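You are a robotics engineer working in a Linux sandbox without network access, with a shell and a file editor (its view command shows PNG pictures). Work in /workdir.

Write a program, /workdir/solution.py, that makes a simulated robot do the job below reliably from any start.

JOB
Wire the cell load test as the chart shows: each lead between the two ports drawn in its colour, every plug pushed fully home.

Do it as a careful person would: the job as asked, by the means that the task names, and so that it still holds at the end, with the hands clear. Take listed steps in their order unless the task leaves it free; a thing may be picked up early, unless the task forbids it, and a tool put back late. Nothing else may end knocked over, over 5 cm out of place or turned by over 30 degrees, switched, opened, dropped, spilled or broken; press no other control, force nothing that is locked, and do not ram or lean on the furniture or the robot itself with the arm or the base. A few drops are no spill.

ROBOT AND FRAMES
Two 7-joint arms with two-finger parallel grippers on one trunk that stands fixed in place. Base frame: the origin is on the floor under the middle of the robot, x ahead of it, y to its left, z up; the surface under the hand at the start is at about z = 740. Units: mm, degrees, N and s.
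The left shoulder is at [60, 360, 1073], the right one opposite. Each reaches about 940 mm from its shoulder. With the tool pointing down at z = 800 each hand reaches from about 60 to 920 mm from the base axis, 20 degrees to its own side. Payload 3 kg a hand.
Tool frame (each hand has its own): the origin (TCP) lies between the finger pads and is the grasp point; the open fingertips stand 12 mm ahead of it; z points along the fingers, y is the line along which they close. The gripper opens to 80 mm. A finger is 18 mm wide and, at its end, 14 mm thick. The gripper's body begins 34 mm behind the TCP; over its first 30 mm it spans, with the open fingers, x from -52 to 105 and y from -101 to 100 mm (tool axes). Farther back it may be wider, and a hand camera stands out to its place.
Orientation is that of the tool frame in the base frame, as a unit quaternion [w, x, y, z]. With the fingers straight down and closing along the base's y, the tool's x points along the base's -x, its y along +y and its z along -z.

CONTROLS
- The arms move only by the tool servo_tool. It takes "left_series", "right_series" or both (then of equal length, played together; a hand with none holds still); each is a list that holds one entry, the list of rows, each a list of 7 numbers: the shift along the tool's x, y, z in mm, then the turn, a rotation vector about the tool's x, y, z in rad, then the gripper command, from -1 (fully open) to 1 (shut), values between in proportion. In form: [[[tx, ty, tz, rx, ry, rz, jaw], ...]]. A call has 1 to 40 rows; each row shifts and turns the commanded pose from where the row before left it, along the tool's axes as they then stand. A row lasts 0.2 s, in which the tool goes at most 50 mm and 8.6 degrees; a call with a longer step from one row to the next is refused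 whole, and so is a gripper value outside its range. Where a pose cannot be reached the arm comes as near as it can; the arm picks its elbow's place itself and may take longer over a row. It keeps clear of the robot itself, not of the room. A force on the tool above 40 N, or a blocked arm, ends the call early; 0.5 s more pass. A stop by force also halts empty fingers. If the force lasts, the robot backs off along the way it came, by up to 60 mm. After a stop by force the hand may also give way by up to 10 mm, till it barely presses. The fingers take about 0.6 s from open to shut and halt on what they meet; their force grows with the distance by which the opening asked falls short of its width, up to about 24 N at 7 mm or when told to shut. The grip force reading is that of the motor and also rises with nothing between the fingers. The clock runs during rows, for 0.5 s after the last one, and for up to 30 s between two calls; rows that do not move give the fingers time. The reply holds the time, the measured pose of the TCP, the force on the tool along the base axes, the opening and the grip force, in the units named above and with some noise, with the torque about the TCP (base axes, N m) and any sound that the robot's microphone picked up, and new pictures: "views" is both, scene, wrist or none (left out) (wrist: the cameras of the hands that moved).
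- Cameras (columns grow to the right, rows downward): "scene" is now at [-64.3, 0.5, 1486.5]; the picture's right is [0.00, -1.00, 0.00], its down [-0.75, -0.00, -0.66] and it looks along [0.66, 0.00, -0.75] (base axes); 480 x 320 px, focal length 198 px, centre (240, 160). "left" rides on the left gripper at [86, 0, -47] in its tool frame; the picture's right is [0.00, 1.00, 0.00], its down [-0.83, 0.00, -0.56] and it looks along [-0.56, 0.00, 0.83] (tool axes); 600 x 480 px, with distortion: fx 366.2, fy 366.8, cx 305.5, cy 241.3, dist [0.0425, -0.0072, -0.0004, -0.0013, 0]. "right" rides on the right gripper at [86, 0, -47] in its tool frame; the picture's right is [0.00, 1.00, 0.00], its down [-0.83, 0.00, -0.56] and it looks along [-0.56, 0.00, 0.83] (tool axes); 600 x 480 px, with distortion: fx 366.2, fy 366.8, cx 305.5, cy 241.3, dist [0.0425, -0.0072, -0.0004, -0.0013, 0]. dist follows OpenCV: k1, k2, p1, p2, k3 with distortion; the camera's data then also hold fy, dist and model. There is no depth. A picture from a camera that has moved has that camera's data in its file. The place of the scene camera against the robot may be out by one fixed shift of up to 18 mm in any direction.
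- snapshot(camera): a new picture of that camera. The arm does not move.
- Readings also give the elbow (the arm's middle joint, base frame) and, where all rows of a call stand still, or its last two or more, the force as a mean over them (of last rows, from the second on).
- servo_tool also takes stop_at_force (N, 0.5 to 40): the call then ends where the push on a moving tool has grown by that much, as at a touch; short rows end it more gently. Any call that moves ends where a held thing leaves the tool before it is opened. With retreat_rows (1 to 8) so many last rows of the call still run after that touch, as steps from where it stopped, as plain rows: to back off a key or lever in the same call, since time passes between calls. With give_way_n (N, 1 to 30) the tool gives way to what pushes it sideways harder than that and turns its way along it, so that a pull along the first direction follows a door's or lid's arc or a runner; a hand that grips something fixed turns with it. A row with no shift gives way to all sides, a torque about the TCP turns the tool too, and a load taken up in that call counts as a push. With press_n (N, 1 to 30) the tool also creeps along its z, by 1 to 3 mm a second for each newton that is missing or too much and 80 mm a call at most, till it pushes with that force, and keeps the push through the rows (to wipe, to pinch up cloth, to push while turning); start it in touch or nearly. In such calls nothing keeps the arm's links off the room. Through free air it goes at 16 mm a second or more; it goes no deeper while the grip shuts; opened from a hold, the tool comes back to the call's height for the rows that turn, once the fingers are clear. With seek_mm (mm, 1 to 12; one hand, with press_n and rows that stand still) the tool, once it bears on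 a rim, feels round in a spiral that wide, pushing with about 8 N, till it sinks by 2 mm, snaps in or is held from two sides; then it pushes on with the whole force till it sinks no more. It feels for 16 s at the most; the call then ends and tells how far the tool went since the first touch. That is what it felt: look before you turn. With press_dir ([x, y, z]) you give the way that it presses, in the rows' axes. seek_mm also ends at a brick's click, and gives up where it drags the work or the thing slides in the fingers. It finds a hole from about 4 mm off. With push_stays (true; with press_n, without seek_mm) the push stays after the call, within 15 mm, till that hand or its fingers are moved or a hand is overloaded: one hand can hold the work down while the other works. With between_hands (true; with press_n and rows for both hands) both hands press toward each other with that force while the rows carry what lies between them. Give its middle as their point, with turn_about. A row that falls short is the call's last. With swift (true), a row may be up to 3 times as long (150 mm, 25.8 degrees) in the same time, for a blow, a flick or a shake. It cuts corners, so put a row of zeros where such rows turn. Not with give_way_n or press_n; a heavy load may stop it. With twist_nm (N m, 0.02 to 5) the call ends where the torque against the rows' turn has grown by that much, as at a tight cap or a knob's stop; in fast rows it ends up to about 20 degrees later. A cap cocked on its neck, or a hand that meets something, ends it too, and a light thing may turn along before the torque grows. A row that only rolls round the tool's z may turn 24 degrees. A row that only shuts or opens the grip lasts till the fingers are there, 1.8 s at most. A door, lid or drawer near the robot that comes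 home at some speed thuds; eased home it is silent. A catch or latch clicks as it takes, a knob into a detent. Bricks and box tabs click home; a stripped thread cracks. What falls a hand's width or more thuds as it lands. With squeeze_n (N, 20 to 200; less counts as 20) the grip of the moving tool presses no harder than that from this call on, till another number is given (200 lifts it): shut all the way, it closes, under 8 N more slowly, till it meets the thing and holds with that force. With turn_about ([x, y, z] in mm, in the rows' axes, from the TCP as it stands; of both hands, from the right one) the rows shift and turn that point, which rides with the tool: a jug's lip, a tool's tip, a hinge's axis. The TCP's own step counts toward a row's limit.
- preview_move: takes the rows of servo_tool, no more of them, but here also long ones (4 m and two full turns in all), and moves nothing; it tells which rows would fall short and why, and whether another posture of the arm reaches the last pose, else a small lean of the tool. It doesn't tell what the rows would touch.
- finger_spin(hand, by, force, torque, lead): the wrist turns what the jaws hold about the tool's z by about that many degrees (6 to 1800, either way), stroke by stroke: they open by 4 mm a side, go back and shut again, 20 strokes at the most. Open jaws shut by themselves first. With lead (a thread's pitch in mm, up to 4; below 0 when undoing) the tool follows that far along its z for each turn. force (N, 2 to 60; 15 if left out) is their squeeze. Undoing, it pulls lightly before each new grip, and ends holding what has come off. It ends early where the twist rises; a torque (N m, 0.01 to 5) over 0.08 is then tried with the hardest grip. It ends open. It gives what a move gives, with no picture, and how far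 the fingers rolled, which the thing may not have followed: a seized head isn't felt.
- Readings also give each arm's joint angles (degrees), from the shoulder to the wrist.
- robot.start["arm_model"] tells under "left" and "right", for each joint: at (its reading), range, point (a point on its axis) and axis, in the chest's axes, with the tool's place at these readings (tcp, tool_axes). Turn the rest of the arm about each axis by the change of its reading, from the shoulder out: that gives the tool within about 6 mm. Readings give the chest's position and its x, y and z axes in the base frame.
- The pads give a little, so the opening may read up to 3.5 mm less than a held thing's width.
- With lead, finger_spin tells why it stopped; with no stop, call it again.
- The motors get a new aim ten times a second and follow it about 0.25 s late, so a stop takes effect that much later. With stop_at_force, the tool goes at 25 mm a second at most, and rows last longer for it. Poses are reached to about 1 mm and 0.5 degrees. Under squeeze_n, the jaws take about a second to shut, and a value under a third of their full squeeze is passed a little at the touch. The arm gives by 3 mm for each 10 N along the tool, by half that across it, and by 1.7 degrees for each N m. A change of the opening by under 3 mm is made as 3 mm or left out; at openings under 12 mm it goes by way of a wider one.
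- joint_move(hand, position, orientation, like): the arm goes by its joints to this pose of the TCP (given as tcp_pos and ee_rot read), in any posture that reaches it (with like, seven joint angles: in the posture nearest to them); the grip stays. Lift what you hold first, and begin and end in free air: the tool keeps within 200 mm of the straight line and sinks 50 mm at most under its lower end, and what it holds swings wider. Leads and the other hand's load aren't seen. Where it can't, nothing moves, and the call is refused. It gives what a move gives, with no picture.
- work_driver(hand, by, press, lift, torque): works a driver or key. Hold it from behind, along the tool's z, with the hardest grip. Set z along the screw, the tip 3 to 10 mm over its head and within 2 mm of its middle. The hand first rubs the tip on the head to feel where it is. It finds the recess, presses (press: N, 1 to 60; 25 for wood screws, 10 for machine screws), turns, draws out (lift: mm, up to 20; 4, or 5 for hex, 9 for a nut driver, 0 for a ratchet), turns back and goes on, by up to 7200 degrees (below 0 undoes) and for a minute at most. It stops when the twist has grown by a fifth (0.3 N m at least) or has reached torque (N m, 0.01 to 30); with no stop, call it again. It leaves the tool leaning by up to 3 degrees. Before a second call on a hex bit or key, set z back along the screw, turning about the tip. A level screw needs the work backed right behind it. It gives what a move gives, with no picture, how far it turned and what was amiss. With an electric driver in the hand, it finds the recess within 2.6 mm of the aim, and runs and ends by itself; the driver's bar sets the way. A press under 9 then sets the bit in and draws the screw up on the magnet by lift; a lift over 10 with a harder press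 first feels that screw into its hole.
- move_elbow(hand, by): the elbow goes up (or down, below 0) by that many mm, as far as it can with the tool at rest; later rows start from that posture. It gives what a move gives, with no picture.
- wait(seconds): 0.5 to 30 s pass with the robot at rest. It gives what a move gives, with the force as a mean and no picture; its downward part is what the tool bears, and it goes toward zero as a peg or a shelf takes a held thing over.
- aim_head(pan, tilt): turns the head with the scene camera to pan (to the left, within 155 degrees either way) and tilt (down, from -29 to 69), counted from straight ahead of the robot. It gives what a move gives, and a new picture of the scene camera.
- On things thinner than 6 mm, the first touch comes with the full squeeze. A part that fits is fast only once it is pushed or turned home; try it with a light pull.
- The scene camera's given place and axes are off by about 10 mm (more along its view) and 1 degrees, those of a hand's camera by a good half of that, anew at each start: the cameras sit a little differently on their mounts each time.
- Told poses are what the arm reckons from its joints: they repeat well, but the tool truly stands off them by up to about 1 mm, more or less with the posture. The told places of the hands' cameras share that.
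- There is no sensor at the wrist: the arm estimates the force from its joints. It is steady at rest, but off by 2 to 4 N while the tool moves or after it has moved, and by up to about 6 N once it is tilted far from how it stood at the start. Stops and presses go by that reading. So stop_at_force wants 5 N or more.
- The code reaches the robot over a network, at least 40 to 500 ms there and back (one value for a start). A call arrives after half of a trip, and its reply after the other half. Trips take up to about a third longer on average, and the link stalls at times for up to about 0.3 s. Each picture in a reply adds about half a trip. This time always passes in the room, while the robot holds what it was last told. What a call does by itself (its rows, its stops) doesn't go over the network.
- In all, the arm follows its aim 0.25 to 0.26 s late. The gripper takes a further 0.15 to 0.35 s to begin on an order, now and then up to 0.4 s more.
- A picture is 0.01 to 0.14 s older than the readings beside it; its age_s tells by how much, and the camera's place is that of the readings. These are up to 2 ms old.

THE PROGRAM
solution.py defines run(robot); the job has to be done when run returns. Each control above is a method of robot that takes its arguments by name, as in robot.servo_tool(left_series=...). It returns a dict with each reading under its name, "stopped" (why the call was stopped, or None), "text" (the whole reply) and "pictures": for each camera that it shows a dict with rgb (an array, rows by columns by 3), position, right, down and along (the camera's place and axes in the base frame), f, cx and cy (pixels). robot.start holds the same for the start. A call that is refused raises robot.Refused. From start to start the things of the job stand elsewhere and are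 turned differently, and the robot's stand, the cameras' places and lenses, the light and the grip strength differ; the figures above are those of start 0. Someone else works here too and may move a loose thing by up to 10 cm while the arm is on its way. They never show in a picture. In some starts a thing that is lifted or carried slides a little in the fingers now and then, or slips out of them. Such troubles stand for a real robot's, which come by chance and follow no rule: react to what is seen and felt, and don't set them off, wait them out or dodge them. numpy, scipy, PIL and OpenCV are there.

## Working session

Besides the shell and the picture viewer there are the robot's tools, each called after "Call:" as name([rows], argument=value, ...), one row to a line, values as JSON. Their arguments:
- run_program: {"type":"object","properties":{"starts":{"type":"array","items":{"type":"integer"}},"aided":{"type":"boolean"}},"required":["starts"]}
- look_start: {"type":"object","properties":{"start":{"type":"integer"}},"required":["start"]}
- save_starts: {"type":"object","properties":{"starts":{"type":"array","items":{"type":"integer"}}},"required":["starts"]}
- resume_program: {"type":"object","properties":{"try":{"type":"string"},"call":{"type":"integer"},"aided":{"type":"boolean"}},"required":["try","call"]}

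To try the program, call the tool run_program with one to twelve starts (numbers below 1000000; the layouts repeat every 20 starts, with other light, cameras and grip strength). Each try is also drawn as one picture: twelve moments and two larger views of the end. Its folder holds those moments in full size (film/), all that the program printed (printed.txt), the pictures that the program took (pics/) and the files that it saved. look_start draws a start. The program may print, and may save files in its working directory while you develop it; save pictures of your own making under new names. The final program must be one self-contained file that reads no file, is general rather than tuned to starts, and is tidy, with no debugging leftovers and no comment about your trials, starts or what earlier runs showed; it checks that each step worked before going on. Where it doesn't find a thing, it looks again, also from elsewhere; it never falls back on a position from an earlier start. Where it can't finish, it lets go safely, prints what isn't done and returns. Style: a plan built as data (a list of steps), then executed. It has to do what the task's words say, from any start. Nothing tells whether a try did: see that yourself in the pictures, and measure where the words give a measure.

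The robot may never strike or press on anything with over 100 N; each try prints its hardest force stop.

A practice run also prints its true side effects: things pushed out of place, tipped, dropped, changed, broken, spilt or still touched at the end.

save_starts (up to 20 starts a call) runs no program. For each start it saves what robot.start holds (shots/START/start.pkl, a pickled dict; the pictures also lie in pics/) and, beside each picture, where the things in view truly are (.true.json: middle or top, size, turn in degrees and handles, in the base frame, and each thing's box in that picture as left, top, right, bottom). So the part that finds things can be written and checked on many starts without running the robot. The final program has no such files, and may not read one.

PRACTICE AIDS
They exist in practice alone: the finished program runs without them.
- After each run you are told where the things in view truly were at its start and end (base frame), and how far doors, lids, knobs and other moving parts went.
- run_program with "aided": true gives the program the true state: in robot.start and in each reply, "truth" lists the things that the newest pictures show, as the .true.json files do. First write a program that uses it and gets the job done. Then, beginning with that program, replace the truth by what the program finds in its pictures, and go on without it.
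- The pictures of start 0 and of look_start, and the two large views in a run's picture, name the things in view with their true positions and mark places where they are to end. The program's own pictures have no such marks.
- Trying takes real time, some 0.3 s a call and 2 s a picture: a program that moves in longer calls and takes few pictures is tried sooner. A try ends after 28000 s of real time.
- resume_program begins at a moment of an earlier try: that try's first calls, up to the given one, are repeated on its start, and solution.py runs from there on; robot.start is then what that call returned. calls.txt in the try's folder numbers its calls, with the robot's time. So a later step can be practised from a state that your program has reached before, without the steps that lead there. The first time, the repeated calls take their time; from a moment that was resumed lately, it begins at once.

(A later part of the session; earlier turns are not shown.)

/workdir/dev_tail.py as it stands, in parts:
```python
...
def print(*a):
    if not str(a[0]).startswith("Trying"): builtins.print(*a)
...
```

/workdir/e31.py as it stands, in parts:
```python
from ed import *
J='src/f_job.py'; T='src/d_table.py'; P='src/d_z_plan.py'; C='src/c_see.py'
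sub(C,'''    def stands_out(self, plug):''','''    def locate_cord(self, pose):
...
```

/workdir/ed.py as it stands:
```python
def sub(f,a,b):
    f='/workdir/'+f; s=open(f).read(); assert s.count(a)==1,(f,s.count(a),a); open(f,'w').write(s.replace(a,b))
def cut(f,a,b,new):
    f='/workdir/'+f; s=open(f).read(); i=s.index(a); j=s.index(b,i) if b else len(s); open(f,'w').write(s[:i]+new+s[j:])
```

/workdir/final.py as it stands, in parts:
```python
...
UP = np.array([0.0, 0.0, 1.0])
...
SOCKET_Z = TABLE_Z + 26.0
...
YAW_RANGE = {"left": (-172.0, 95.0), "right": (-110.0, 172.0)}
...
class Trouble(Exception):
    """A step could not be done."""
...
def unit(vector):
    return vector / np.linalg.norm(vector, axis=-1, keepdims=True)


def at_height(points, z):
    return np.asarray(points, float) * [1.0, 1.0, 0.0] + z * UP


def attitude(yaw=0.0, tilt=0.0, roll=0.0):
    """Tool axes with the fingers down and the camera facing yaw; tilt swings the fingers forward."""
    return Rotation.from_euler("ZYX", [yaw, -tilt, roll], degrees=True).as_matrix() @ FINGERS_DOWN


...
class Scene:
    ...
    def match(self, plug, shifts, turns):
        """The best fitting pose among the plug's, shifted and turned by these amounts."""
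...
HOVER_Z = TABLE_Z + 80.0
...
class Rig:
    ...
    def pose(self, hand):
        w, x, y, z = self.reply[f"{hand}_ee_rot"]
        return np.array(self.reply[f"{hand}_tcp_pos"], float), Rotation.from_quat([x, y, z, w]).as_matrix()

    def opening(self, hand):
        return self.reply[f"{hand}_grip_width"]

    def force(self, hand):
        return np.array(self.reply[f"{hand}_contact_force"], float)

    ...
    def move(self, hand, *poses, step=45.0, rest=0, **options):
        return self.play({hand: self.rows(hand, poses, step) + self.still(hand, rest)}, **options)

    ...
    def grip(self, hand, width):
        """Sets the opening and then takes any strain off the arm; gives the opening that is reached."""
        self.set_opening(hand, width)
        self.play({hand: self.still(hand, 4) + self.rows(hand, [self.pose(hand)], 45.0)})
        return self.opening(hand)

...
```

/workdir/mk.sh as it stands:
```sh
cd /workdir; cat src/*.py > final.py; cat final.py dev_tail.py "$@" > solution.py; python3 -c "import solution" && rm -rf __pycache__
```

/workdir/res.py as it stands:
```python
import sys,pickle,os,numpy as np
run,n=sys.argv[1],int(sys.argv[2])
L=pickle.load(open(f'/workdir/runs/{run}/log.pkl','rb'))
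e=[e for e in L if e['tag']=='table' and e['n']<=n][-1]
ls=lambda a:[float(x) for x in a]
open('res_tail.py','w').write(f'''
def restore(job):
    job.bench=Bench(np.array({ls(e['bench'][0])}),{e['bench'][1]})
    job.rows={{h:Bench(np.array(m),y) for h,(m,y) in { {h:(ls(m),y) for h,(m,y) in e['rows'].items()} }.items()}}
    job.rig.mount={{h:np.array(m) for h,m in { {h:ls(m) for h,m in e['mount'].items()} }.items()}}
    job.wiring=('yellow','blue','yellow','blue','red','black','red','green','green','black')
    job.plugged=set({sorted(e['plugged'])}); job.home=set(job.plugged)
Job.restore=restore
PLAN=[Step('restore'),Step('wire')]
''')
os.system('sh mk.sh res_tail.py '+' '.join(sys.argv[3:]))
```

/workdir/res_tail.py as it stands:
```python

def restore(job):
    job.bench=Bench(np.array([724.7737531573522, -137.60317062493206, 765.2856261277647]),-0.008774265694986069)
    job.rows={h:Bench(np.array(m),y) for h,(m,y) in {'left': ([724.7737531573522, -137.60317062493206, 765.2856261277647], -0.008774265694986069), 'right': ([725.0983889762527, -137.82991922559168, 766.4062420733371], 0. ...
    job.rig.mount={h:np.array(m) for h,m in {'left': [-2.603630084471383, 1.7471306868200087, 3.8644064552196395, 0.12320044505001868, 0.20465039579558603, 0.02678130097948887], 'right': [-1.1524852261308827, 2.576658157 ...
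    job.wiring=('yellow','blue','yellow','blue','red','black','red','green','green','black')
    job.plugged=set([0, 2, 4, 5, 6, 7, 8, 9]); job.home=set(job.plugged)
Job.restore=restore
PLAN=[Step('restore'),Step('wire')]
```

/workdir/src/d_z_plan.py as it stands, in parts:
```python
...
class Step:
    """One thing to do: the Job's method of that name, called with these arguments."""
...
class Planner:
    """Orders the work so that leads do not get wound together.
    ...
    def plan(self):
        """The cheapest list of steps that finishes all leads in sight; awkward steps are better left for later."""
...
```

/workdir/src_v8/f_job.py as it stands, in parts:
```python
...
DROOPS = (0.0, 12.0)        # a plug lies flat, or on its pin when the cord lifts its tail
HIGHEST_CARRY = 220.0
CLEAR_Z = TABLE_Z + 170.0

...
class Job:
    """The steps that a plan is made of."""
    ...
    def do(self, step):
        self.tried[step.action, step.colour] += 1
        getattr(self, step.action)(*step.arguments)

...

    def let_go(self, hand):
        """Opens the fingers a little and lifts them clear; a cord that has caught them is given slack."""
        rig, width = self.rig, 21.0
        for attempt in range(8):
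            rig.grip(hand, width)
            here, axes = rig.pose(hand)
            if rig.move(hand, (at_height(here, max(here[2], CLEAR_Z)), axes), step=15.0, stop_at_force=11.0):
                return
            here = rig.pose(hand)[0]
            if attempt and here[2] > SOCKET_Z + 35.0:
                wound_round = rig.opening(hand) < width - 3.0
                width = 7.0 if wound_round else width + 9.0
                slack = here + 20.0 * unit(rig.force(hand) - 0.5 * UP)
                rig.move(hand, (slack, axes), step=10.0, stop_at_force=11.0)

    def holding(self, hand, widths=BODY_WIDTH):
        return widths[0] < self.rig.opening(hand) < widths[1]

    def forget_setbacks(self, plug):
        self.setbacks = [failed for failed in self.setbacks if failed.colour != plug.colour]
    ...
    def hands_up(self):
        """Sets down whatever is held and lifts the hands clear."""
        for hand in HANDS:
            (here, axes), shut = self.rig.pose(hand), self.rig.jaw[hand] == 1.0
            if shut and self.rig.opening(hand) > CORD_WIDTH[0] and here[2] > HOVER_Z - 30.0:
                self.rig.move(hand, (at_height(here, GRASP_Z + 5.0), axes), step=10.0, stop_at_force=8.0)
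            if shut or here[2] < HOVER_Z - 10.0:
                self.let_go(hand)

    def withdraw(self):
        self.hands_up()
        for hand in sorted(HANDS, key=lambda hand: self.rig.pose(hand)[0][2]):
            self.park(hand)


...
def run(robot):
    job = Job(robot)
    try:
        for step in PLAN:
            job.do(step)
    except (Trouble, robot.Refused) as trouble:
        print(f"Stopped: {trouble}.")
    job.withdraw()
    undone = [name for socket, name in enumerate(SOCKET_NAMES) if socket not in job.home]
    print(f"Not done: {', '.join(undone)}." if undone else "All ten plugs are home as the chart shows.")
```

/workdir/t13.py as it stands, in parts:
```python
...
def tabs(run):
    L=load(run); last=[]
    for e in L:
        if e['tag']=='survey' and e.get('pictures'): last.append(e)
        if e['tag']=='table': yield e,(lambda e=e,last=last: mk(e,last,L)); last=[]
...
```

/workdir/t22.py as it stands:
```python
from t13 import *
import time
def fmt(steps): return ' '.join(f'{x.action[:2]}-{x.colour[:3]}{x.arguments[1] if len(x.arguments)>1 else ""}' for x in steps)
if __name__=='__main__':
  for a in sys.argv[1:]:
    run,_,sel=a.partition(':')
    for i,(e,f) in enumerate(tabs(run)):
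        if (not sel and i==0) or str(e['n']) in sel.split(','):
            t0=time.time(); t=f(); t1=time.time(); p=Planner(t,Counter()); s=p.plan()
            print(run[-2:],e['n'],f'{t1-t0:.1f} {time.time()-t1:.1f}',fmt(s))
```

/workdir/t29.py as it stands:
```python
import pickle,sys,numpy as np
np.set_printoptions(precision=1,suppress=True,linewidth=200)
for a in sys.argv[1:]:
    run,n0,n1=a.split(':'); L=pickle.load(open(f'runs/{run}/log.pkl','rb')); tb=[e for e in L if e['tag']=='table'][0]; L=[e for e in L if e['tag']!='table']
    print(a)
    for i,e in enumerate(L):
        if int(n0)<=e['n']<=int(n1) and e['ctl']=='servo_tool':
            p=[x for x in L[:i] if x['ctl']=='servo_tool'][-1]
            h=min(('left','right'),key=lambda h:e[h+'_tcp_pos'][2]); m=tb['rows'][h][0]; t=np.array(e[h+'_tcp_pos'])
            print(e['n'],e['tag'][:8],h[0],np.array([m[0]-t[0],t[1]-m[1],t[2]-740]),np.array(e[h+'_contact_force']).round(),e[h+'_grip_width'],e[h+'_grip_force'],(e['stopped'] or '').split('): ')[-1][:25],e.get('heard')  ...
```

View /workdir/view/m.png

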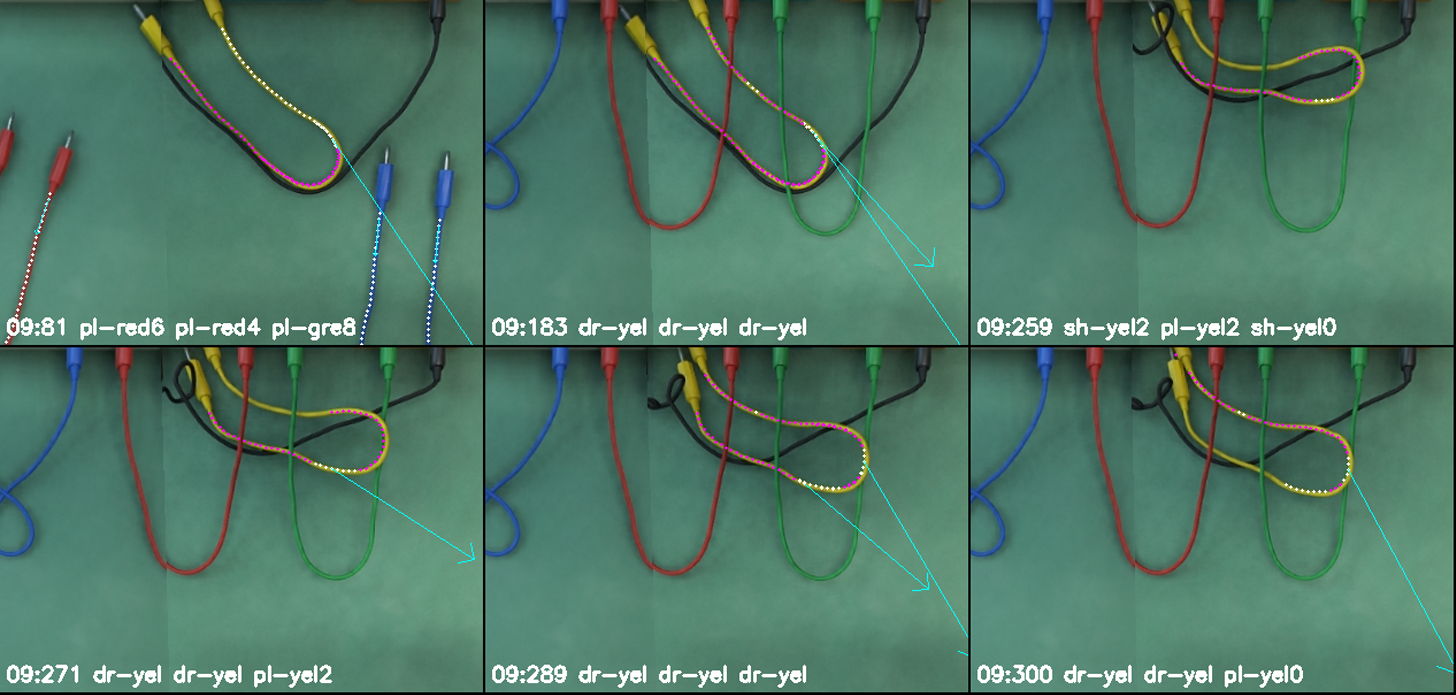

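```bash
cd /workdir && python3 - <<'E'
from ed import sub,cut
cut('src/f_job.py','    def let_go(self, hand):','    def holding(self','''    def let_go(self, hand):
        """Opens the fingers a little and lifts them clear; from a cord that has caught them they turn away slack."""
        rig, width, yaw = self.rig, 21.0, self.rig.yaw(hand)
        for attempt, turn in enumerate(UNHOOKING_TURNS):
            rig.grip(hand, width)
            here, axes = rig.pose(hand)
            if rig.move(hand, (at_height(here, max(here[2], CLEAR_Z)), axes), step=15.0, stop_at_force=11.0):
                return
            here = rig.pose(hand)[0]
            if attempt and here[2] > SOCKET_Z + 35.0:
                wound_round = rig.opening(hand) < width - 3.0
                width = 7.0 if wound_round else min(width + 9.0, 40.0)
                slack = here + 20.0 * unit(rig.force(hand) - 0.5 * UP)
                slack[2] = max(slack[2], SOCKET_Z + 27.0)
                turned = attitude(np.clip(yaw + turn, *YAW_RANGE[hand]))
                rig.move(hand, (slack, axes), (slack, turned), step=15.0, stop_at_force=11.0)
        raise Trouble(f"a cord holds the {hand} hand")

''')
sub('src/f_job.py','''HIGHEST_CARRY = 220.0
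''','''UNHOOKING_TURNS = (0.0, 0.0, 60.0, -60.0, 110.0, -110.0, 0.0, 60.0, -60.0, 0.0)
HIGHEST_CARRY = 220.0
''')
sub('src/f_job.py','''            if shut or here[2] < HOVER_Z - 10.0:
''','''            if shut or here[2] < CLEAR_Z - 10.0:
''')
sub('src/f_job.py','''    try:
        for step in PLAN:
            job.do(step)
    except (Trouble, robot.Refused) as trouble:
        print(f"Stopped: {trouble}.")
    job.withdraw()
''','''    for steps in (PLAN, [Step("withdraw")]):
        try:
            for step in steps:
                job.do(step)
        except (Trouble, robot.Refused) as trouble:
            print(f"Stopped: {trouble}.")
''')
E
cat > x6.py <<'E'

def unhook(job): job.let_go('left')
Job.unhook=unhook
PLAN=[Step('restore'),Step('unhook'),Step('wire')]
E
python3 res.py 035_start109 194 x6.py
```

```text
(no output)
```

Call:
resume_program(try="runs/035_start109", call=194)

```text
start 109: the program ran to its end; ended at 908 s after 122 calls; force stops 0; side effects: none; picture: runs/036_start109/film.png
truly, at the start (base frame, mm): yellow test lead middle [511.0, 55.0, 743.0]; yellow test plug middle [632.0, 70.0, 746.0], turned -92.0 degrees; yellow test plug middle [631.0, 18.0, 746.0], turned -93.0 degrees; blue test lead middle [402.0, -146.0, 743.0]; blue test plug middle [525.0, -133.0, 746.0], turned -96.0 degrees; blue test plug middle [519.0, -184.0, 746.0], turned -96.0 degrees; red test lead middle [430.0, 206.0, 744.0]; red test plug middle [553.0, 196.0, 746.0], turned -104.0 degrees; red test plug middle [538.0, 147.0, 746.0], turned -109.0 degrees; green test lead middle [447.0, 265.0, 743.0]; green test plug middle [566.0, 297.0, 746.0], turned -86.0 degrees; green test plug middle [569.0, 245.0, 746.0], turned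 -93.0 degrees; black test lead middle [435.0, -15.0, 743.0]; black test plug middle [558.0, -5.0, 746.0], turned -94.0 degrees; black test plug middle [550.0, -50.0, 746.0], turned -96.0 degrees; orange director element middle [487.0, -306.0, 753.0], turned -87.0 degrees
truly, at the end (base frame, mm): yellow test lead middle [560.0, 236.0, 754.0]; yellow test plug middle [668.0, 180.0, 766.0], turned -90.0 degrees; blue test lead middle [563.0, 196.0, 751.0]; blue test plug middle [668.0, 140.0, 766.0], turned -90.0 degrees; red test lead middle [552.0, 39.0, 760.0]; red test plug middle [668.0, 100.0, 766.0], turned -90.0 degrees; red test plug middle [668.0, -16.0, 766.0], turned -90.0 degrees; green test lead middle [549.0, -92.0, 754.0]; green test plug middle [669.0, -56.0, 766.0], turned -90.0 degrees; green test plug middle [669.0, -132.0, 766.0], turned -90.0 degrees; black test lead middle [575.0, -62.0, 762.0]; black test plug middle [668.0, 60.0, 766.0], turned -90.0 degrees; black test plug middle [668.0, -172.0, 766.0], turned -90.0 degrees; black dipole element middle [487.0, -428.0, 757.0], turned -88.0 degrees; purple director element middle [487.0, -489.0, 753.0], turned -92.0 degrees; green director element middle [487.0, -367.0, 753.0], turned -94.0 degrees
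All ten plugs are home as the chart shows.
```

```bash
cd /workdir && grep -v "stands_out" runs/036_start109/trace.txt | cut -c1-110;  python3 t29.py 036_start109:2:26 | cut -c1-90; python3 res.py 035_start109 183
```

```text
[0 t=573] restore
[0 t=573] unhook
     # 2 let_go the force on the tool changed by as much | None
     # 4 let_go the force on the tool changed by as much | None
     # 7 let_go the force on the tool changed by as much | None
     # 10 let_go the force on the tool changed by as much | None
     # 13 let_go the force on the tool changed by as much | None
[16 t=617] wire
   plan dr-yel dr-yel dr-yel pl-yel0 dr-yel pl-yel2
[20 t=624] draw yellow(29,-11,37)
     # 25 reach_down the force on the tool changed by as much | None
   plan dr-yel dr-yel dr-yel pl-yel0 dr-yel pl-yel2
[33 t=658] draw yellow(106,-160,54)
   plan dr-yel pl-yel2 pl-yel0
[46 t=687] draw yellow(117,-176,18)
     # 53 do the force on the tool changed by as much | None
   TROUBLE the yellow lead was held back
   plan dr-yel pl-yel2 pl-yel0
[60 t=717] draw yellow(135,-208,3)
   plan pl-yel2 pl-yel0
[73 t=744] plug_in yellow(181,-207,1) 2
    grasp l along -3.0 tilt 0.0  clutter 0.1  w10.9 
    carried (42,118,0) True
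     # 82 plug_in the force on the tool changed by as much | None
     # 83 press it sank and bears again, or is held from | snap
    press 24.0 True out 17.2
    press 22.0 True out 16.9
   plan pl-yel0
[90 t=812] plug_in yellow(126,-208,-83) 0
    grasp l along -3.0 tilt 0.0  clutter 0.1  w11.2 
    carried (42,234,0) True
     # 99 plug_in the force on the tool changed by as much | None
     # 100 press it sank and bears again, or is held from | None
    press 24.0 False out 25.0
     # 101 press  | snap
    press 30.0 True out 12.3
   plan 
[119 t=899] withdraw
real 244
036_start109:2:26
2 let_go l [38.8  1.2 99.7] [-1.  0. -6.] 21.4 0.1 the force on the tool cha 
3 let_go l [38.3  1.3 99.9] [-0.  1. -6.] 21.4 0.0  
4 let_go l [ 39.5   0.9 104.9] [ -1.  -1. -10.] 21.1 0.1 the force on the tool cha 
5 let_go l [39.4 -1.6 88.1] [-0. -2. -0.] 21.4 0.3  
6 let_go l [39.3 -0.8 87.6] [ 0.  0. -1.] 30.3 0.3  
7 let_go l [ 40.7  -0.1 101.6] [ 0. -0. -7.] 30.3 0.0 the force on the tool cha 
8 let_go l [38.4 -1.8 84.7] [ 2. -1. -2.] 30.3 0.1  
9 let_go l [38.6 -2.1 84.5] [ 1. -2. -3.] 39.1 0.1  
10 let_go l [42.1 -2.  97.7] [-1. -1. -7.] 38.8 0.1 the force on the tool cha 
11 let_go l [44.4 -4.8 80. ] [-0.  0. -1.] 39.4 0.0  
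12 let_go l [44.3 -4.8 80.2] [-1.  0. -1.] 39.4 0.0  
13 let_go l [ 43.4  -3.9 100.3] [ 1. -0. -8.] 39.1 0.2 the force on the tool cha 
14 let_go l [41.1 -5.7 82.8] [ 2.  1. -1.] 39.4 0.0  
15 let_go l [41.  -5.6 82.8] [ 2.  1. -1.] 39.4 0.1  
16 let_go l [ 40.9  -5.5 169.2] [ 2. -1. -0.] 39.4 0.1  
17 survey l [162.9 135.1 276.2] [ 2. -1. -1.] 79.2 0.1  
18 survey r [ 163.3 -134.6  275.8] [ 0. -0.  2.] 79.6 0.1  
21 do r [ 162.8 -134.9  275.9] [-0. -2.  3.] 79.6 0.1  
22 do r [ 133. -146.   80.] [-0.  0.  1.] 13.6 0.1  
24 reach_do r [ 132.2 -144.6   43.5] [ 0.  0. -1.] 13.6 0.1  
25 reach_do r [ 134.1 -144.2   12.3] [1. 0. 2.] 13.6 0.0 the force on the tool cha 
26 do r [ 134.1 -144.2   12.3] [1. 0. 1.] 2.7 21.8  
```

Call:
resume_program(try="runs/035_start109", call=181)

```text
start 109: the program ran to its end; ended at 857 s after 119 calls; force stops 0; side effects: none; picture: runs/037_start109/film.png
truly, at the start (base frame, mm): yellow test lead middle [511.0, 55.0, 743.0]; yellow test plug middle [632.0, 70.0, 746.0], turned -92.0 degrees; yellow test plug middle [631.0, 18.0, 746.0], turned -93.0 degrees; blue test lead middle [402.0, -146.0, 743.0]; blue test plug middle [525.0, -133.0, 746.0], turned -96.0 degrees; blue test plug middle [519.0, -184.0, 746.0], turned -96.0 degrees; red test lead middle [430.0, 206.0, 744.0]; red test plug middle [553.0, 196.0, 746.0], turned -104.0 degrees; red test plug middle [538.0, 147.0, 746.0], turned -109.0 degrees; green test lead middle [447.0, 265.0, 743.0]; green test plug middle [566.0, 297.0, 746.0], turned -86.0 degrees; green test plug middle [569.0, 245.0, 746.0], turned -93.0 degrees; black test lead middle [435.0, -15.0, 743.0]; black test plug middle [558.0, -5.0, 746.0], turned -94.0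 degrees; black test plug middle [550.0, -50.0, 746.0], turned -96.0 degrees; orange director element middle [487.0, -306.0, 753.0], turned -87.0 degrees
truly, at the end (base frame, mm): yellow test lead middle [561.0, 237.0, 754.0]; yellow test plug middle [668.0, 180.0, 766.0], turned -90.0 degrees; blue test lead middle [563.0, 196.0, 751.0]; blue test plug middle [668.0, 140.0, 766.0], turned -90.0 degrees; red test lead middle [551.0, 44.0, 753.0]; red test plug middle [668.0, 100.0, 766.0], turned -90.0 degrees; red test plug middle [668.0, -16.0, 766.0], turned -90.0 degrees; green test lead middle [550.0, -91.0, 752.0]; green test plug middle [669.0, -56.0, 766.0], turned -90.0 degrees; green test plug middle [669.0, -132.0, 766.0], turned -90.0 degrees; black test lead middle [565.0, -61.0, 752.0]; black test plug middle [668.0, 60.0, 766.0], turned -90.0 degrees; black test plug middle [669.0, -172.0, 766.0], turned -90.0 degrees; black dipole element middle [487.0, -428.0, 757.0], turned -88.0 degrees; purple director element middle [487.0, -489.0, 753.0], turned -92.0 degrees; green director element middle [487.0, -367.0, 753.0], turned -94.0 degrees
All ten plugs are home as the chart shows.
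```

```bash
cd /workdir && sh mk.sh && cat > t49.py <<'E'
from t22 import *
import re,os
for k in range(20):
    runs=[r for r in sorted(os.listdir('runs')) if re.match(r'03[0125]_start\d+$',r) and int(r[9:])%20==k]
    r=runs[-1]; e,f=next(tabs(r)); new=fmt(Planner(f(),Counter()).plan())
    old=re.search(r'plan (.*)',open(f'runs/{r}/trace.txt').read()).group(1)
    print(k,r,'same' if old==new else f'\n   old {old}\n   new {new}')
E
python3 t49.py
```

```text
0 032_start100 same
1 032_start101 same
2 035_start102 same
3 035_start103 same
4 035_start104 
   old pl-bla5 pl-bla9 pl-red6 pl-red4 pl-gre8 pl-gre7 dr-yel dr-yel pl-yel0 pl-yel2 dr-blu pl-blu3 pl-blu1
   new pl-bla5 pl-bla9 pl-red6 pl-red4 pl-blu3 pl-blu1 dr-gre pl-gre8 pl-gre7 dr-yel dr-yel pl-yel0 pl-yel2
5 032_start105 same
6 035_start126 same
7 035_start107 same
8 035_start108 same
9 035_start109 
   old pl-bla5 pl-bla9 pl-red6 pl-red4 pl-gre8 pl-gre7 dr-yel dr-yel pl-yel0 pl-yel2 pl-blu3 pl-blu1
   new pl-yel0 pl-yel2 pl-bla5 pl-bla9 dr-red pl-red6 pl-red4 pl-blu3 pl-blu1 dr-gre dr-gre pl-gre8 pl-gre7
10 035_start110 
   old pl-yel0 pl-yel2 pl-bla9 pl-bla5 pl-red6 pl-red4 dr-blu pl-blu3 pl-blu1 dr-gre pl-gre8 pl-gre7
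   new pl-yel0 pl-yel2 pl-bla9 pl-bla5 pl-red6 pl-red4 dr-gre pl-gre8 pl-gre7 dr-blu pl-blu3 pl-blu1
11 035_start111 same
12 032_start112 
   old pl-bla5 pl-bla9 pl-gre8 pl-gre7 pl-yel0 pl-yel2 dr-red pl-red6 pl-red4 dr-blu pl-blu3 pl-blu1
   new pl-bla5 pl-bla9 pl-gre8 pl-gre7 pl-red6 pl-red4 dr-yel dr-yel pl-yel0 pl-yel2 dr-blu pl-blu3 pl-blu1
13 032_start113 same
14 032_start134 same
15 035_start115 same
16 035_start116 
   old pl-blu3 pl-blu1 pl-yel0 pl-yel2 pl-bla5 pl-bla9 dr-red pl-red6 pl-red4 dr-gre pl-gre8 pl-gre7
   new pl-red6 pl-red4 pl-bla9 pl-bla5 pl-gre8 pl-gre7 dr-yel dr-yel pl-yel0 pl-yel2 pl-blu3 pl-blu1
17 032_start117 same
18 035_start118 same
19 032_start119 same
```

Call:
run_program(starts=[124,129,130,132,136,144,149,150,152,156])

```text
start 124: the program ran to its end; ended at 794 s after 276 calls; force stops 0; side effects: none; picture: runs/038_start124/film.png
truly, at the start (base frame, mm): yellow test lead middle [491.0, -64.0, 743.0]; yellow test plug middle [614.0, -67.0, 746.0], turned -103.0 degrees; yellow test plug middle [602.0, -118.0, 746.0], turned -104.0 degrees; blue test lead middle [426.0, -354.0, 743.0]; blue test plug middle [508.0, -263.0, 746.0], turned -54.0 degrees; blue test plug middle [539.0, -305.0, 746.0], turned -54.0 degrees; red test lead middle [414.0, -24.0, 744.0]; red test plug middle [526.0, 34.0, 746.0], turned -74.0 degrees; red test plug middle [535.0, -19.0, 746.0], turned -73.0 degrees; green test lead middle [443.0, 106.0, 743.0]; green test plug middle [564.0, 130.0, 746.0], turned -91.0 degrees; green test plug middle [563.0, 78.0, 746.0], turned -91.0 degrees; black test lead middle [501.0, -265.0, 743.0]; black test plug middle [618.0, -226.0, 746.0], turned -84.0 degrees; black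 test plug middle [624.0, -278.0, 746.0], turned -84.0 degrees; orange director element middle [487.0, -456.0, 753.0], turned -87.0 degrees
truly, at the end (base frame, mm): yellow test lead middle [555.0, 103.0, 754.0]; yellow test plug middle [668.0, 146.0, 766.0], turned -90.0 degrees; yellow test plug middle [668.0, 30.0, 766.0], turned -90.0 degrees; blue test lead middle [563.0, 45.0, 752.0]; blue test plug middle [668.0, -10.0, 766.0], turned -90.0 degrees; blue test plug middle [668.0, 106.0, 766.0], turned -90.0 degrees; red test lead middle [551.0, -108.0, 752.0]; red test plug middle [668.0, -50.0, 766.0], turned -90.0 degrees; red test plug middle [668.0, -166.0, 766.0], turned -90.0 degrees; green test lead middle [550.0, -245.0, 752.0]; green test plug middle [668.0, -206.0, 766.0], turned -90.0 degrees; green test plug middle [668.0, -282.0, 766.0], turned -90.0 degrees; black test lead middle [565.0, -206.0, 753.0]; black test plug middle [668.0, -90.0, 766.0], turned -90.0 degrees; black test plug middle [668.0, -322.0, 766.0], turned -90.0 degrees; orange director element middle [487.0, -456.0, 753.0], turned -87.0 degrees
All ten plugs are home as the chart shows.

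start 129: the program ran to its end; ended at 1246 s after 703 calls; force stops 0; side effects: none; picture: runs/038_start129/film.png
truly, at the start (base frame, mm): yellow test lead middle [511.0, 55.0, 743.0]; yellow test plug middle [632.0, 70.0, 746.0], turned -92.0 degrees; yellow test plug middle [631.0, 18.0, 746.0], turned -93.0 degrees; blue test lead middle [402.0, -146.0, 743.0]; blue test plug middle [525.0, -133.0, 746.0], turned -96.0 degrees; red test lead middle [430.0, 206.0, 744.0]; red test plug middle [553.0, 196.0, 746.0], turned -104.0 degrees; red test plug middle [538.0, 147.0, 746.0], turned -109.0 degrees; green test lead middle [447.0, 265.0, 743.0]; green test plug middle [566.0, 297.0, 746.0], turned -86.0 degrees; green test plug middle [569.0, 245.0, 746.0], turned -93.0 degrees; black test lead middle [435.0, -15.0, 743.0]; black test plug middle [558.0, -5.0, 746.0], turned -94.0 degrees; black test plug middle [550.0, -50.0, 746.0], turned -96.0 degrees; dipole lid middle [592.0, -305.0, 746.0], turned -82.0 degrees; orange director element middle [487.0, -306.0, 753.0], turned -87.0 degrees
truly, at the end (base frame, mm): yellow test lead middle [551.0, 239.0, 753.0]; yellow test plug middle [668.0, 180.0, 766.0], turned -91.0 degrees; blue test lead middle [517.0, 116.0, 749.0]; blue test plug middle [589.0, 68.0, 746.0], turned -73.0 degrees; red test lead middle [430.0, 205.0, 743.0]; red test plug middle [553.0, 196.0, 746.0], turned -104.0 degrees; red test plug middle [538.0, 147.0, 746.0], turned -109.0 degrees; green test lead middle [301.0, 236.0, 724.0]; green test plug middle [386.0, 289.0, 746.0], turned -85.0 degrees; green test plug middle [433.0, 247.0, 746.0], turned -82.0 degrees; black test lead middle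 [566.0, -55.0, 752.0]; black test plug middle [668.0, 60.0, 766.0], turned -90.0 degrees; black test plug middle [668.0, -172.0, 766.0], turned -90.0 degrees; black dipole element middle [487.0, -428.0, 757.0], turned -88.0 degrees; purple director element middle [487.0, -489.0, 753.0], turned -92.0 degrees; green director element middle [487.0, -367.0, 753.0], turned -94.0 degrees
CRASH ntimeError('too many troubles')
                                              ^^^^^^^^^^^^^^^^^^^^^^^^^^^^^^^^^^^^^^^
RuntimeError: too many troubles

start 130: the program ran to its end; ended at 752 s after 267 calls; force stops 0; side effects: none; picture: runs/038_start130/film.png
truly, at the start (base frame, mm): yellow test lead middle [468.0, -61.0, 743.0]; yellow test plug middle [588.0, -36.0, 746.0], turned -91.0 degrees; yellow test plug middle [588.0, -88.0, 746.0], turned -91.0 degrees; blue test lead middle [497.0, -232.0, 743.0]; blue test plug middle [618.0, -256.0, 746.0], turned -114.0 degrees; blue test plug middle [597.0, -303.0, 746.0], turned -110.0 degrees; red test lead middle [448.0, 96.0, 743.0]; red test plug middle [569.0, 70.0, 746.0], turned -114.0 degrees; red test plug middle [547.0, 23.0, 746.0], turned -114.0 degrees; green test lead middle [445.0, 253.0, 743.0]; green test plug middle [562.0, 216.0, 746.0], turned -120.0 degrees; green test plug middle [536.0, 171.0, 746.0], turned -120.0 degrees; black test lead middle [454.0, -209.0, 744.0]; black test plug middle [556.0, -139.0, 746.0], turned -69.0 degrees; black test plug middle [575.0, -187.0, 746.0], turned -67.0 degrees; orange director element middle [487.0, -406.0, 753.0], turned -87.0 degrees
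truly, at the end (base frame, mm): yellow test lead middle [581.0, 107.0, 750.0]; yellow test plug middle [668.0, 196.0, 766.0], turned -90.0 degrees; yellow test plug middle [668.0, 80.0, 766.0], turned -90.0 degrees; blue test lead middle [563.0, 95.0, 754.0]; blue test plug middle [668.0, 40.0, 766.0], turned -90.0 degrees; blue test plug middle [668.0, 156.0, 766.0], turned -90.0 degrees; red test lead middle [556.0, -72.0, 752.0]; red test plug middle [668.0, 0.0, 766.0], turned -90.0 degrees; red test plug middle [668.0, -116.0, 766.0], turned -90.0 degrees; green test lead middle [550.0, -192.0, 752.0]; green test plug middle [668.0, -156.0, 766.0], turned -90.0 degrees; green test plug middle [668.0, -232.0, 766.0], turned -90.0 degrees; black test lead middle [566.0, -156.0, 752.0]; black test plug middle [668.0, -40.0, 766.0], turned -90.0 degrees; black test plug middle [668.0, -272.0, 766.0], turned -90.0 degrees; orange director element middle [487.0, -406.0, 753.0], turned -87.0 degrees
All ten plugs are home as the chart shows.

start 132: the program ran to its end; ended at 891 s after 322 calls; force stops 1, the hardest at 40 N; side effects: none; picture: runs/038_start132/film.png
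truly, at the start (base frame, mm): yellow test lead middle [482.0, -126.0, 743.0]; yellow test plug middle [605.0, -112.0, 746.0], turned -96.0 degrees; yellow test plug middle [600.0, -164.0, 746.0], turned -96.0 degrees; blue test lead middle [469.0, -304.0, 743.0]; blue test plug middle [586.0, -341.0, 746.0], turned -120.0 degrees; blue test plug middle [560.0, -386.0, 746.0], turned -120.0 degrees; red test lead middle [547.0, -45.0, 743.0]; red test plug middle [669.0, -28.0, 746.0], turned -94.0 degrees; red test plug middle [665.0, -80.0, 746.0], turned -94.0 degrees; green test lead middle [444.0, -4.0, 743.0]; green test plug middle [567.0, 8.0, 746.0], turned -97.0 degrees; green test plug middle [561.0, -44.0, 746.0], turned -97.0 degrees; black test lead middle [495.0, -221.0, 743.0]; black test plug middle [618.0, -213.0, 746.0], turned -99.0 degrees; black test plug middle [611.0, -265.0, 746.0], turned -99.0 degrees; orange director element middle [537.0, -506.0, 753.0], turned -87.0 degrees
truly, at the end (base frame, mm): yellow test lead middle [601.0, 38.0, 752.0]; yellow test plug middle [718.0, 96.0, 766.0], turned -90.0 degrees; yellow test plug middle [718.0, -20.0, 766.0], turned -90.0 degrees; blue test lead middle [613.0, -5.0, 752.0]; blue test plug middle [719.0, -60.0, 766.0], turned -90.0 degrees; blue test plug middle [718.0, 56.0, 766.0], turned -90.0 degrees; red test lead middle [617.0, -135.0, 753.0]; red test plug middle [718.0, -100.0, 766.0], turned -90.0 degrees; red test plug middle [718.0, -216.0, 766.0], turned -90.0 degrees; green test lead middle [600.0, -290.0, 752.0]; green test plug middle [719.0, -256.0, 766.0], turned -90.0 degrees; green test plug middle [719.0, -332.0, 766.0], turned -90.0 degrees; black test lead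 middle [616.0, -256.0, 752.0]; black test plug middle [719.0, -140.0, 766.0], turned -90.0 degrees; black test plug middle [719.0, -372.0, 766.0], turned -90.0 degrees; orange director element middle [537.0, -506.0, 753.0], turned -87.0 degrees
All ten plugs are home as the chart shows.

start 136: the program ran to its end; ended at 822 s after 299 calls; force stops 0; side effects: none; picture: runs/038_start136/film.png
truly, at the start (base frame, mm): yellow test lead middle [463.0, -21.0, 743.0]; yellow test plug middle [573.0, 35.0, 746.0], turned -76.0 degrees; yellow test plug middle [586.0, -16.0, 746.0], turned -77.0 degrees; blue test lead middle [376.0, -252.0, 743.0]; blue test plug middle [470.0, -174.0, 746.0], turned -62.0 degrees; blue test plug middle [495.0, -220.0, 746.0], turned -62.0 degrees; red test lead middle [423.0, 126.0, 743.0]; red test plug middle [545.0, 145.0, 746.0], turned -94.0 degrees; red test plug middle [541.0, 93.0, 746.0], turned -94.0 degrees; green test lead middle [497.0, 217.0, 743.0]; green test plug middle [613.0, 260.0, 746.0], turned -82.0 degrees; green test plug middle [620.0, 209.0, 746.0], turned -82.0 degrees; black test lead middle [420.0, -74.0, 743.0]; black test plug middle [542.0, -63.0, 746.0], turned -97.0 degrees; black test plug middle [537.0, -115.0, 746.0], turned -98.0 degrees; orange director element middle [487.0, -356.0, 753.0], turned -87.0 degrees
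truly, at the end (base frame, mm): yellow test lead middle [553.0, 176.0, 751.0]; yellow test plug middle [668.0, 130.0, 766.0], turned -90.0 degrees; blue test lead middle [560.0, 144.0, 752.0]; blue test plug middle [668.0, 90.0, 766.0], turned -90.0 degrees; red test lead middle [557.0, 9.0, 763.0]; red test plug middle [668.0, -66.0, 766.0], turned -90.0 degrees; red test plug middle [668.0, 50.0, 766.0], turned 90.0 degrees; green test lead middle [551.0, -142.0, 750.0]; green test plug middle [669.0, -106.0, 766.0], turned -90.0 degrees; green test plug middle [669.0, -182.0, 766.0], turned -90.0 degrees; black test lead middle [577.0, -108.0, 756.0]; black test plug middle [668.0, 10.0, 766.0], turned -90.0 degrees; black test plug middle [669.0, -222.0, 766.0], turned -90.0 degrees; green director element middle [487.0, -417.0, 753.0], turned -94.0 degrees; black dipole element middle [487.0, -478.0, 757.0], turned -88.0 degrees; orange director element middle [487.0, -356.0, 753.0], turned -87.0 degrees
All ten plugs are home as the chart shows.

start 144: the program ran to its end; ended at 883 s after 320 calls; force stops 0; side effects: none; picture: runs/038_start144/film.png
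truly, at the start (base frame, mm): yellow test lead middle [491.0, -64.0, 743.0]; yellow test plug middle [614.0, -67.0, 746.0], turned -103.0 degrees; yellow test plug middle [602.0, -118.0, 746.0], turned -103.0 degrees; blue test lead middle [426.0, -354.0, 743.0]; blue test plug middle [509.0, -263.0, 746.0], turned -54.0 degrees; blue test plug middle [539.0, -305.0, 746.0], turned -54.0 degrees; red test lead middle [414.0, -24.0, 744.0]; red test plug middle [526.0, 34.0, 746.0], turned -74.0 degrees; red test plug middle [535.0, -19.0, 746.0], turned -73.0 degrees; green test lead middle [443.0, 106.0, 743.0]; green test plug middle [564.0, 131.0, 746.0], turned -91.0 degrees; green test plug middle [563.0, 79.0, 746.0], turned -91.0 degrees; black test lead middle [501.0, -265.0, 743.0]; black test plug middle [618.0, -226.0, 746.0], turned -84.0 degrees; black test plug middle [624.0, -277.0, 746.0], turned -84.0 degrees; orange director element middle [487.0, -456.0, 753.0], turned -87.0 degrees
truly, at the end (base frame, mm): yellow test lead middle [555.0, 104.0, 754.0]; yellow test plug middle [668.0, 146.0, 766.0], turned -90.0 degrees; yellow test plug middle [668.0, 30.0, 766.0], turned -91.0 degrees; blue test lead middle [563.0, 45.0, 752.0]; blue test plug middle [668.0, -10.0, 766.0], turned -90.0 degrees; blue test plug middle [668.0, 106.0, 766.0], turned -90.0 degrees; red test lead middle [551.0, -108.0, 751.0]; red test plug middle [668.0, -50.0, 766.0], turned -90.0 degrees; red test plug middle [669.0, -166.0, 766.0], turned -90.0 degrees; green test lead middle [550.0, -243.0, 752.0]; green test plug middle [669.0, -206.0, 766.0], turned -90.0 degrees; green test plug middle [669.0, -282.0, 766.0], turned -90.0 degrees; black test lead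 middle [566.0, -206.0, 753.0]; black test plug middle [669.0, -90.0, 766.0], turned -90.0 degrees; black test plug middle [669.0, -322.0, 766.0], turned -90.0 degrees; orange director element middle [487.0, -456.0, 753.0], turned -87.0 degrees
All ten plugs are home as the chart shows.

start 149: the program ran to its end; ended at 1706 s after 719 calls; force stops 0; side effects: none; picture: runs/038_start149/film.png
truly, at the start (base frame, mm): yellow test lead middle [511.0, 55.0, 743.0]; yellow test plug middle [632.0, 70.0, 746.0], turned -92.0 degrees; yellow test plug middle [631.0, 18.0, 746.0], turned -93.0 degrees; blue test lead middle [402.0, -146.0, 743.0]; blue test plug middle [525.0, -133.0, 746.0], turned -96.0 degrees; blue test plug middle [519.0, -185.0, 746.0], turned -96.0 degrees; red test lead middle [430.0, 206.0, 744.0]; red test plug middle [553.0, 196.0, 746.0], turned -104.0 degrees; red test plug middle [538.0, 147.0, 746.0], turned -109.0 degrees; green test lead middle [448.0, 264.0, 743.0]; green test plug middle [566.0, 297.0, 746.0], turned -86.0 degrees; green test plug middle [569.0, 245.0, 746.0], turned -93.0 degrees; black test lead middle [435.0, -15.0, 743.0]; black test plug middle [558.0, -5.0, 746.0], turned -94.0 degrees; black test plug middle [550.0, -50.0, 746.0], turned -96.0 degrees; dipole lid middle [592.0, -305.0, 746.0], turned -82.0 degrees
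truly, at the end (base frame, mm): yellow test lead middle [551.0, 241.0, 753.0]; yellow test plug middle [668.0, 296.0, 766.0], turned -90.0 degrees; yellow test plug middle [668.0, 180.0, 766.0], turned -90.0 degrees; blue test lead middle [388.0, 25.0, 743.0]; blue test plug middle [536.0, 57.0, 746.0], turned -80.0 degrees; blue test plug middle [438.0, -100.0, 746.0], turned -136.0 degrees; red test lead middle [328.0, 262.0, 729.0]; red test plug middle [458.0, 214.0, 746.0], turned -111.0 degrees; red test plug middle [361.0, 156.0, 746.0], turned -135.0 degrees; green test lead middle [448.0, 265.0, 743.0]; green test plug middle [566.0, 297.0, 746.0], turned -86.0 degrees; green test plug middle [569.0, 245.0, 746.0], turned -92.0 degrees; black test lead middle [566.0, -55.0, 753.0]; black test plug middle [668.0, 60.0, 766.0], turned -90.0 degrees; black test plug middle [668.0, -172.0, 766.0], turned -90.0 degrees; black dipole element middle [487.0, -429.0, 757.0], turned -88.0 degrees
CRASH ntimeError('too many troubles')
                                              ^^^^^^^^^^^^^^^^^^^^^^^^^^^^^^^^^^^^^^^
RuntimeError: too many troubles

start 150: the program ran to its end; ended at 753 s after 274 calls; force stops 0; side effects: none; picture: runs/038_start150/film.png
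truly, at the start (base frame, mm): yellow test lead middle [468.0, -61.0, 743.0]; yellow test plug middle [588.0, -36.0, 746.0], turned -91.0 degrees; yellow test plug middle [588.0, -88.0, 746.0], turned -91.0 degrees; blue test lead middle [497.0, -232.0, 743.0]; blue test plug middle [618.0, -255.0, 746.0], turned -114.0 degrees; blue test plug middle [597.0, -303.0, 746.0], turned -110.0 degrees; red test lead middle [448.0, 96.0, 743.0]; red test plug middle [569.0, 70.0, 746.0], turned -114.0 degrees; red test plug middle [547.0, 23.0, 746.0], turned -114.0 degrees; green test lead middle [444.0, 253.0, 743.0]; green test plug middle [562.0, 216.0, 746.0], turned -120.0 degrees; green test plug middle [536.0, 171.0, 746.0], turned -120.0 degrees; black test lead middle [454.0, -208.0, 744.0]; black test plug middle [556.0, -139.0, 746.0], turned -69.0 degrees; black test plug middle [576.0, -187.0, 746.0], turned -67.0 degrees; orange director element middle [487.0, -406.0, 753.0], turned -87.0 degrees
truly, at the end (base frame, mm): yellow test lead middle [566.0, 110.0, 751.0]; yellow test plug middle [668.0, 196.0, 766.0], turned -90.0 degrees; yellow test plug middle [668.0, 80.0, 766.0], turned -90.0 degrees; blue test lead middle [563.0, 94.0, 755.0]; blue test plug middle [668.0, 40.0, 766.0], turned -90.0 degrees; blue test plug middle [668.0, 156.0, 766.0], turned -89.0 degrees; red test lead middle [551.0, -60.0, 752.0]; red test plug middle [668.0, 0.0, 766.0], turned -90.0 degrees; red test plug middle [669.0, -116.0, 766.0], turned -90.0 degrees; green test lead middle [550.0, -193.0, 752.0]; green test plug middle [669.0, -156.0, 766.0], turned -90.0 degrees; green test plug middle [669.0, -232.0, 766.0], turned -90.0 degrees; black test lead middle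 [566.0, -156.0, 752.0]; black test plug middle [669.0, -40.0, 766.0], turned -90.0 degrees; black test plug middle [669.0, -272.0, 766.0], turned -90.0 degrees; orange director element middle [487.0, -406.0, 753.0], turned -87.0 degrees
All ten plugs are home as the chart shows.

start 152: the program ran to its end; ended at 825 s after 300 calls; force stops 0; side effects: none; picture: runs/038_start152/film.png
truly, at the start (base frame, mm): yellow test lead middle [482.0, -126.0, 743.0]; yellow test plug middle [605.0, -112.0, 746.0], turned -96.0 degrees; yellow test plug middle [600.0, -164.0, 746.0], turned -96.0 degrees; blue test lead middle [469.0, -304.0, 743.0]; blue test plug middle [586.0, -341.0, 746.0], turned -120.0 degrees; blue test plug middle [560.0, -386.0, 746.0], turned -120.0 degrees; red test lead middle [547.0, -45.0, 743.0]; red test plug middle [669.0, -28.0, 746.0], turned -94.0 degrees; red test plug middle [665.0, -80.0, 746.0], turned -94.0 degrees; green test lead middle [444.0, -4.0, 743.0]; green test plug middle [567.0, 8.0, 746.0], turned -97.0 degrees; green test plug middle [561.0, -44.0, 746.0], turned -97.0 degrees; black test lead middle [495.0, -221.0, 743.0]; black test plug middle [618.0, -213.0, 746.0], turned -99.0 degrees; black test plug middle [611.0, -265.0, 746.0], turned -99.0 degrees; orange director element middle [537.0, -506.0, 753.0], turned -87.0 degrees
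truly, at the end (base frame, mm): yellow test lead middle [601.0, 41.0, 752.0]; yellow test plug middle [718.0, 96.0, 766.0], turned -90.0 degrees; yellow test plug middle [718.0, -20.0, 766.0], turned -91.0 degrees; blue test lead middle [613.0, -4.0, 752.0]; blue test plug middle [718.0, -60.0, 766.0], turned -90.0 degrees; blue test plug middle [718.0, 56.0, 766.0], turned -90.0 degrees; red test lead middle [605.0, -139.0, 755.0]; red test plug middle [718.0, -100.0, 766.0], turned -90.0 degrees; red test plug middle [718.0, -216.0, 766.0], turned -91.0 degrees; green test lead middle [600.0, -290.0, 752.0]; green test plug middle [719.0, -256.0, 766.0], turned -90.0 degrees; green test plug middle [719.0, -332.0, 766.0], turned -90.0 degrees; black test lead middle [616.0, -256.0, 752.0]; black test plug middle [719.0, -140.0, 766.0], turned -90.0 degrees; black test plug middle [719.0, -372.0, 766.0], turned -90.0 degrees; orange director element middle [537.0, -506.0, 753.0], turned -87.0 degrees
All ten plugs are home as the chart shows.

start 156: the program ran to its end; ended at 1162 s after 346 calls; force stops 0; side effects: none; picture: runs/038_start156/film.png
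truly, at the start (base frame, mm): yellow test lead middle [463.0, -21.0, 743.0]; yellow test plug middle [573.0, 35.0, 746.0], turned -76.0 degrees; yellow test plug middle [586.0, -16.0, 746.0], turned -77.0 degrees; blue test lead middle [376.0, -252.0, 743.0]; red test lead middle [423.0, 126.0, 743.0]; red test plug middle [545.0, 145.0, 746.0], turned -94.0 degrees; red test plug middle [541.0, 93.0, 746.0], turned -94.0 degrees; green test lead middle [497.0, 217.0, 743.0]; green test plug middle [613.0, 260.0, 746.0], turned -82.0 degrees; green test plug middle [620.0, 209.0, 746.0], turned -82.0 degrees; black test lead middle [420.0, -74.0, 743.0]; dipole lid middle [592.0, -355.0, 746.0], turned -82.0 degrees; orange director element middle [487.0, -356.0, 753.0], turned -87.0 degrees; green director element middle [487.0, -417.0, 753.0], turned -94.0 degrees; wiring chart middle [909.0, 0.0, 873.0], turned -92.0 degrees; black dipole element middle [487.0, -478.0, 757.0], turned -88.0 degrees
truly, at the end (base frame, mm): yellow test lead middle [560.0, 158.0, 752.0]; yellow test plug middle [668.0, 130.0, 766.0], turned -90.0 degrees; blue test lead middle [562.0, 146.0, 755.0]; blue test plug middle [668.0, 90.0, 766.0], turned -90.0 degrees; red test lead middle [551.0, -13.0, 754.0]; red test plug middle [668.0, 50.0, 766.0], turned -90.0 degrees; red test plug middle [669.0, -66.0, 766.0], turned -90.0 degrees; green test lead middle [550.0, -141.0, 750.0]; green test plug middle [669.0, -106.0, 766.0], turned -90.0 degrees; green test plug middle [669.0, -182.0, 766.0], turned -90.0 degrees; black test lead middle [604.0, -122.0, 764.0]; black test plug middle [669.0, -222.0, 766.0], turned 90.0 degrees; black test plug middle [668.0, 10.0, 766.0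], turned 90.0 degrees; green director element middle [487.0, -417.0, 753.0], turned -94.0 degrees; black dipole element middle [487.0, -478.0, 757.0], turned -88.0 degrees; orange director element middle [487.0, -356.0, 753.0], turned -87.0 degrees
All ten plugs are home as the chart shows.
```

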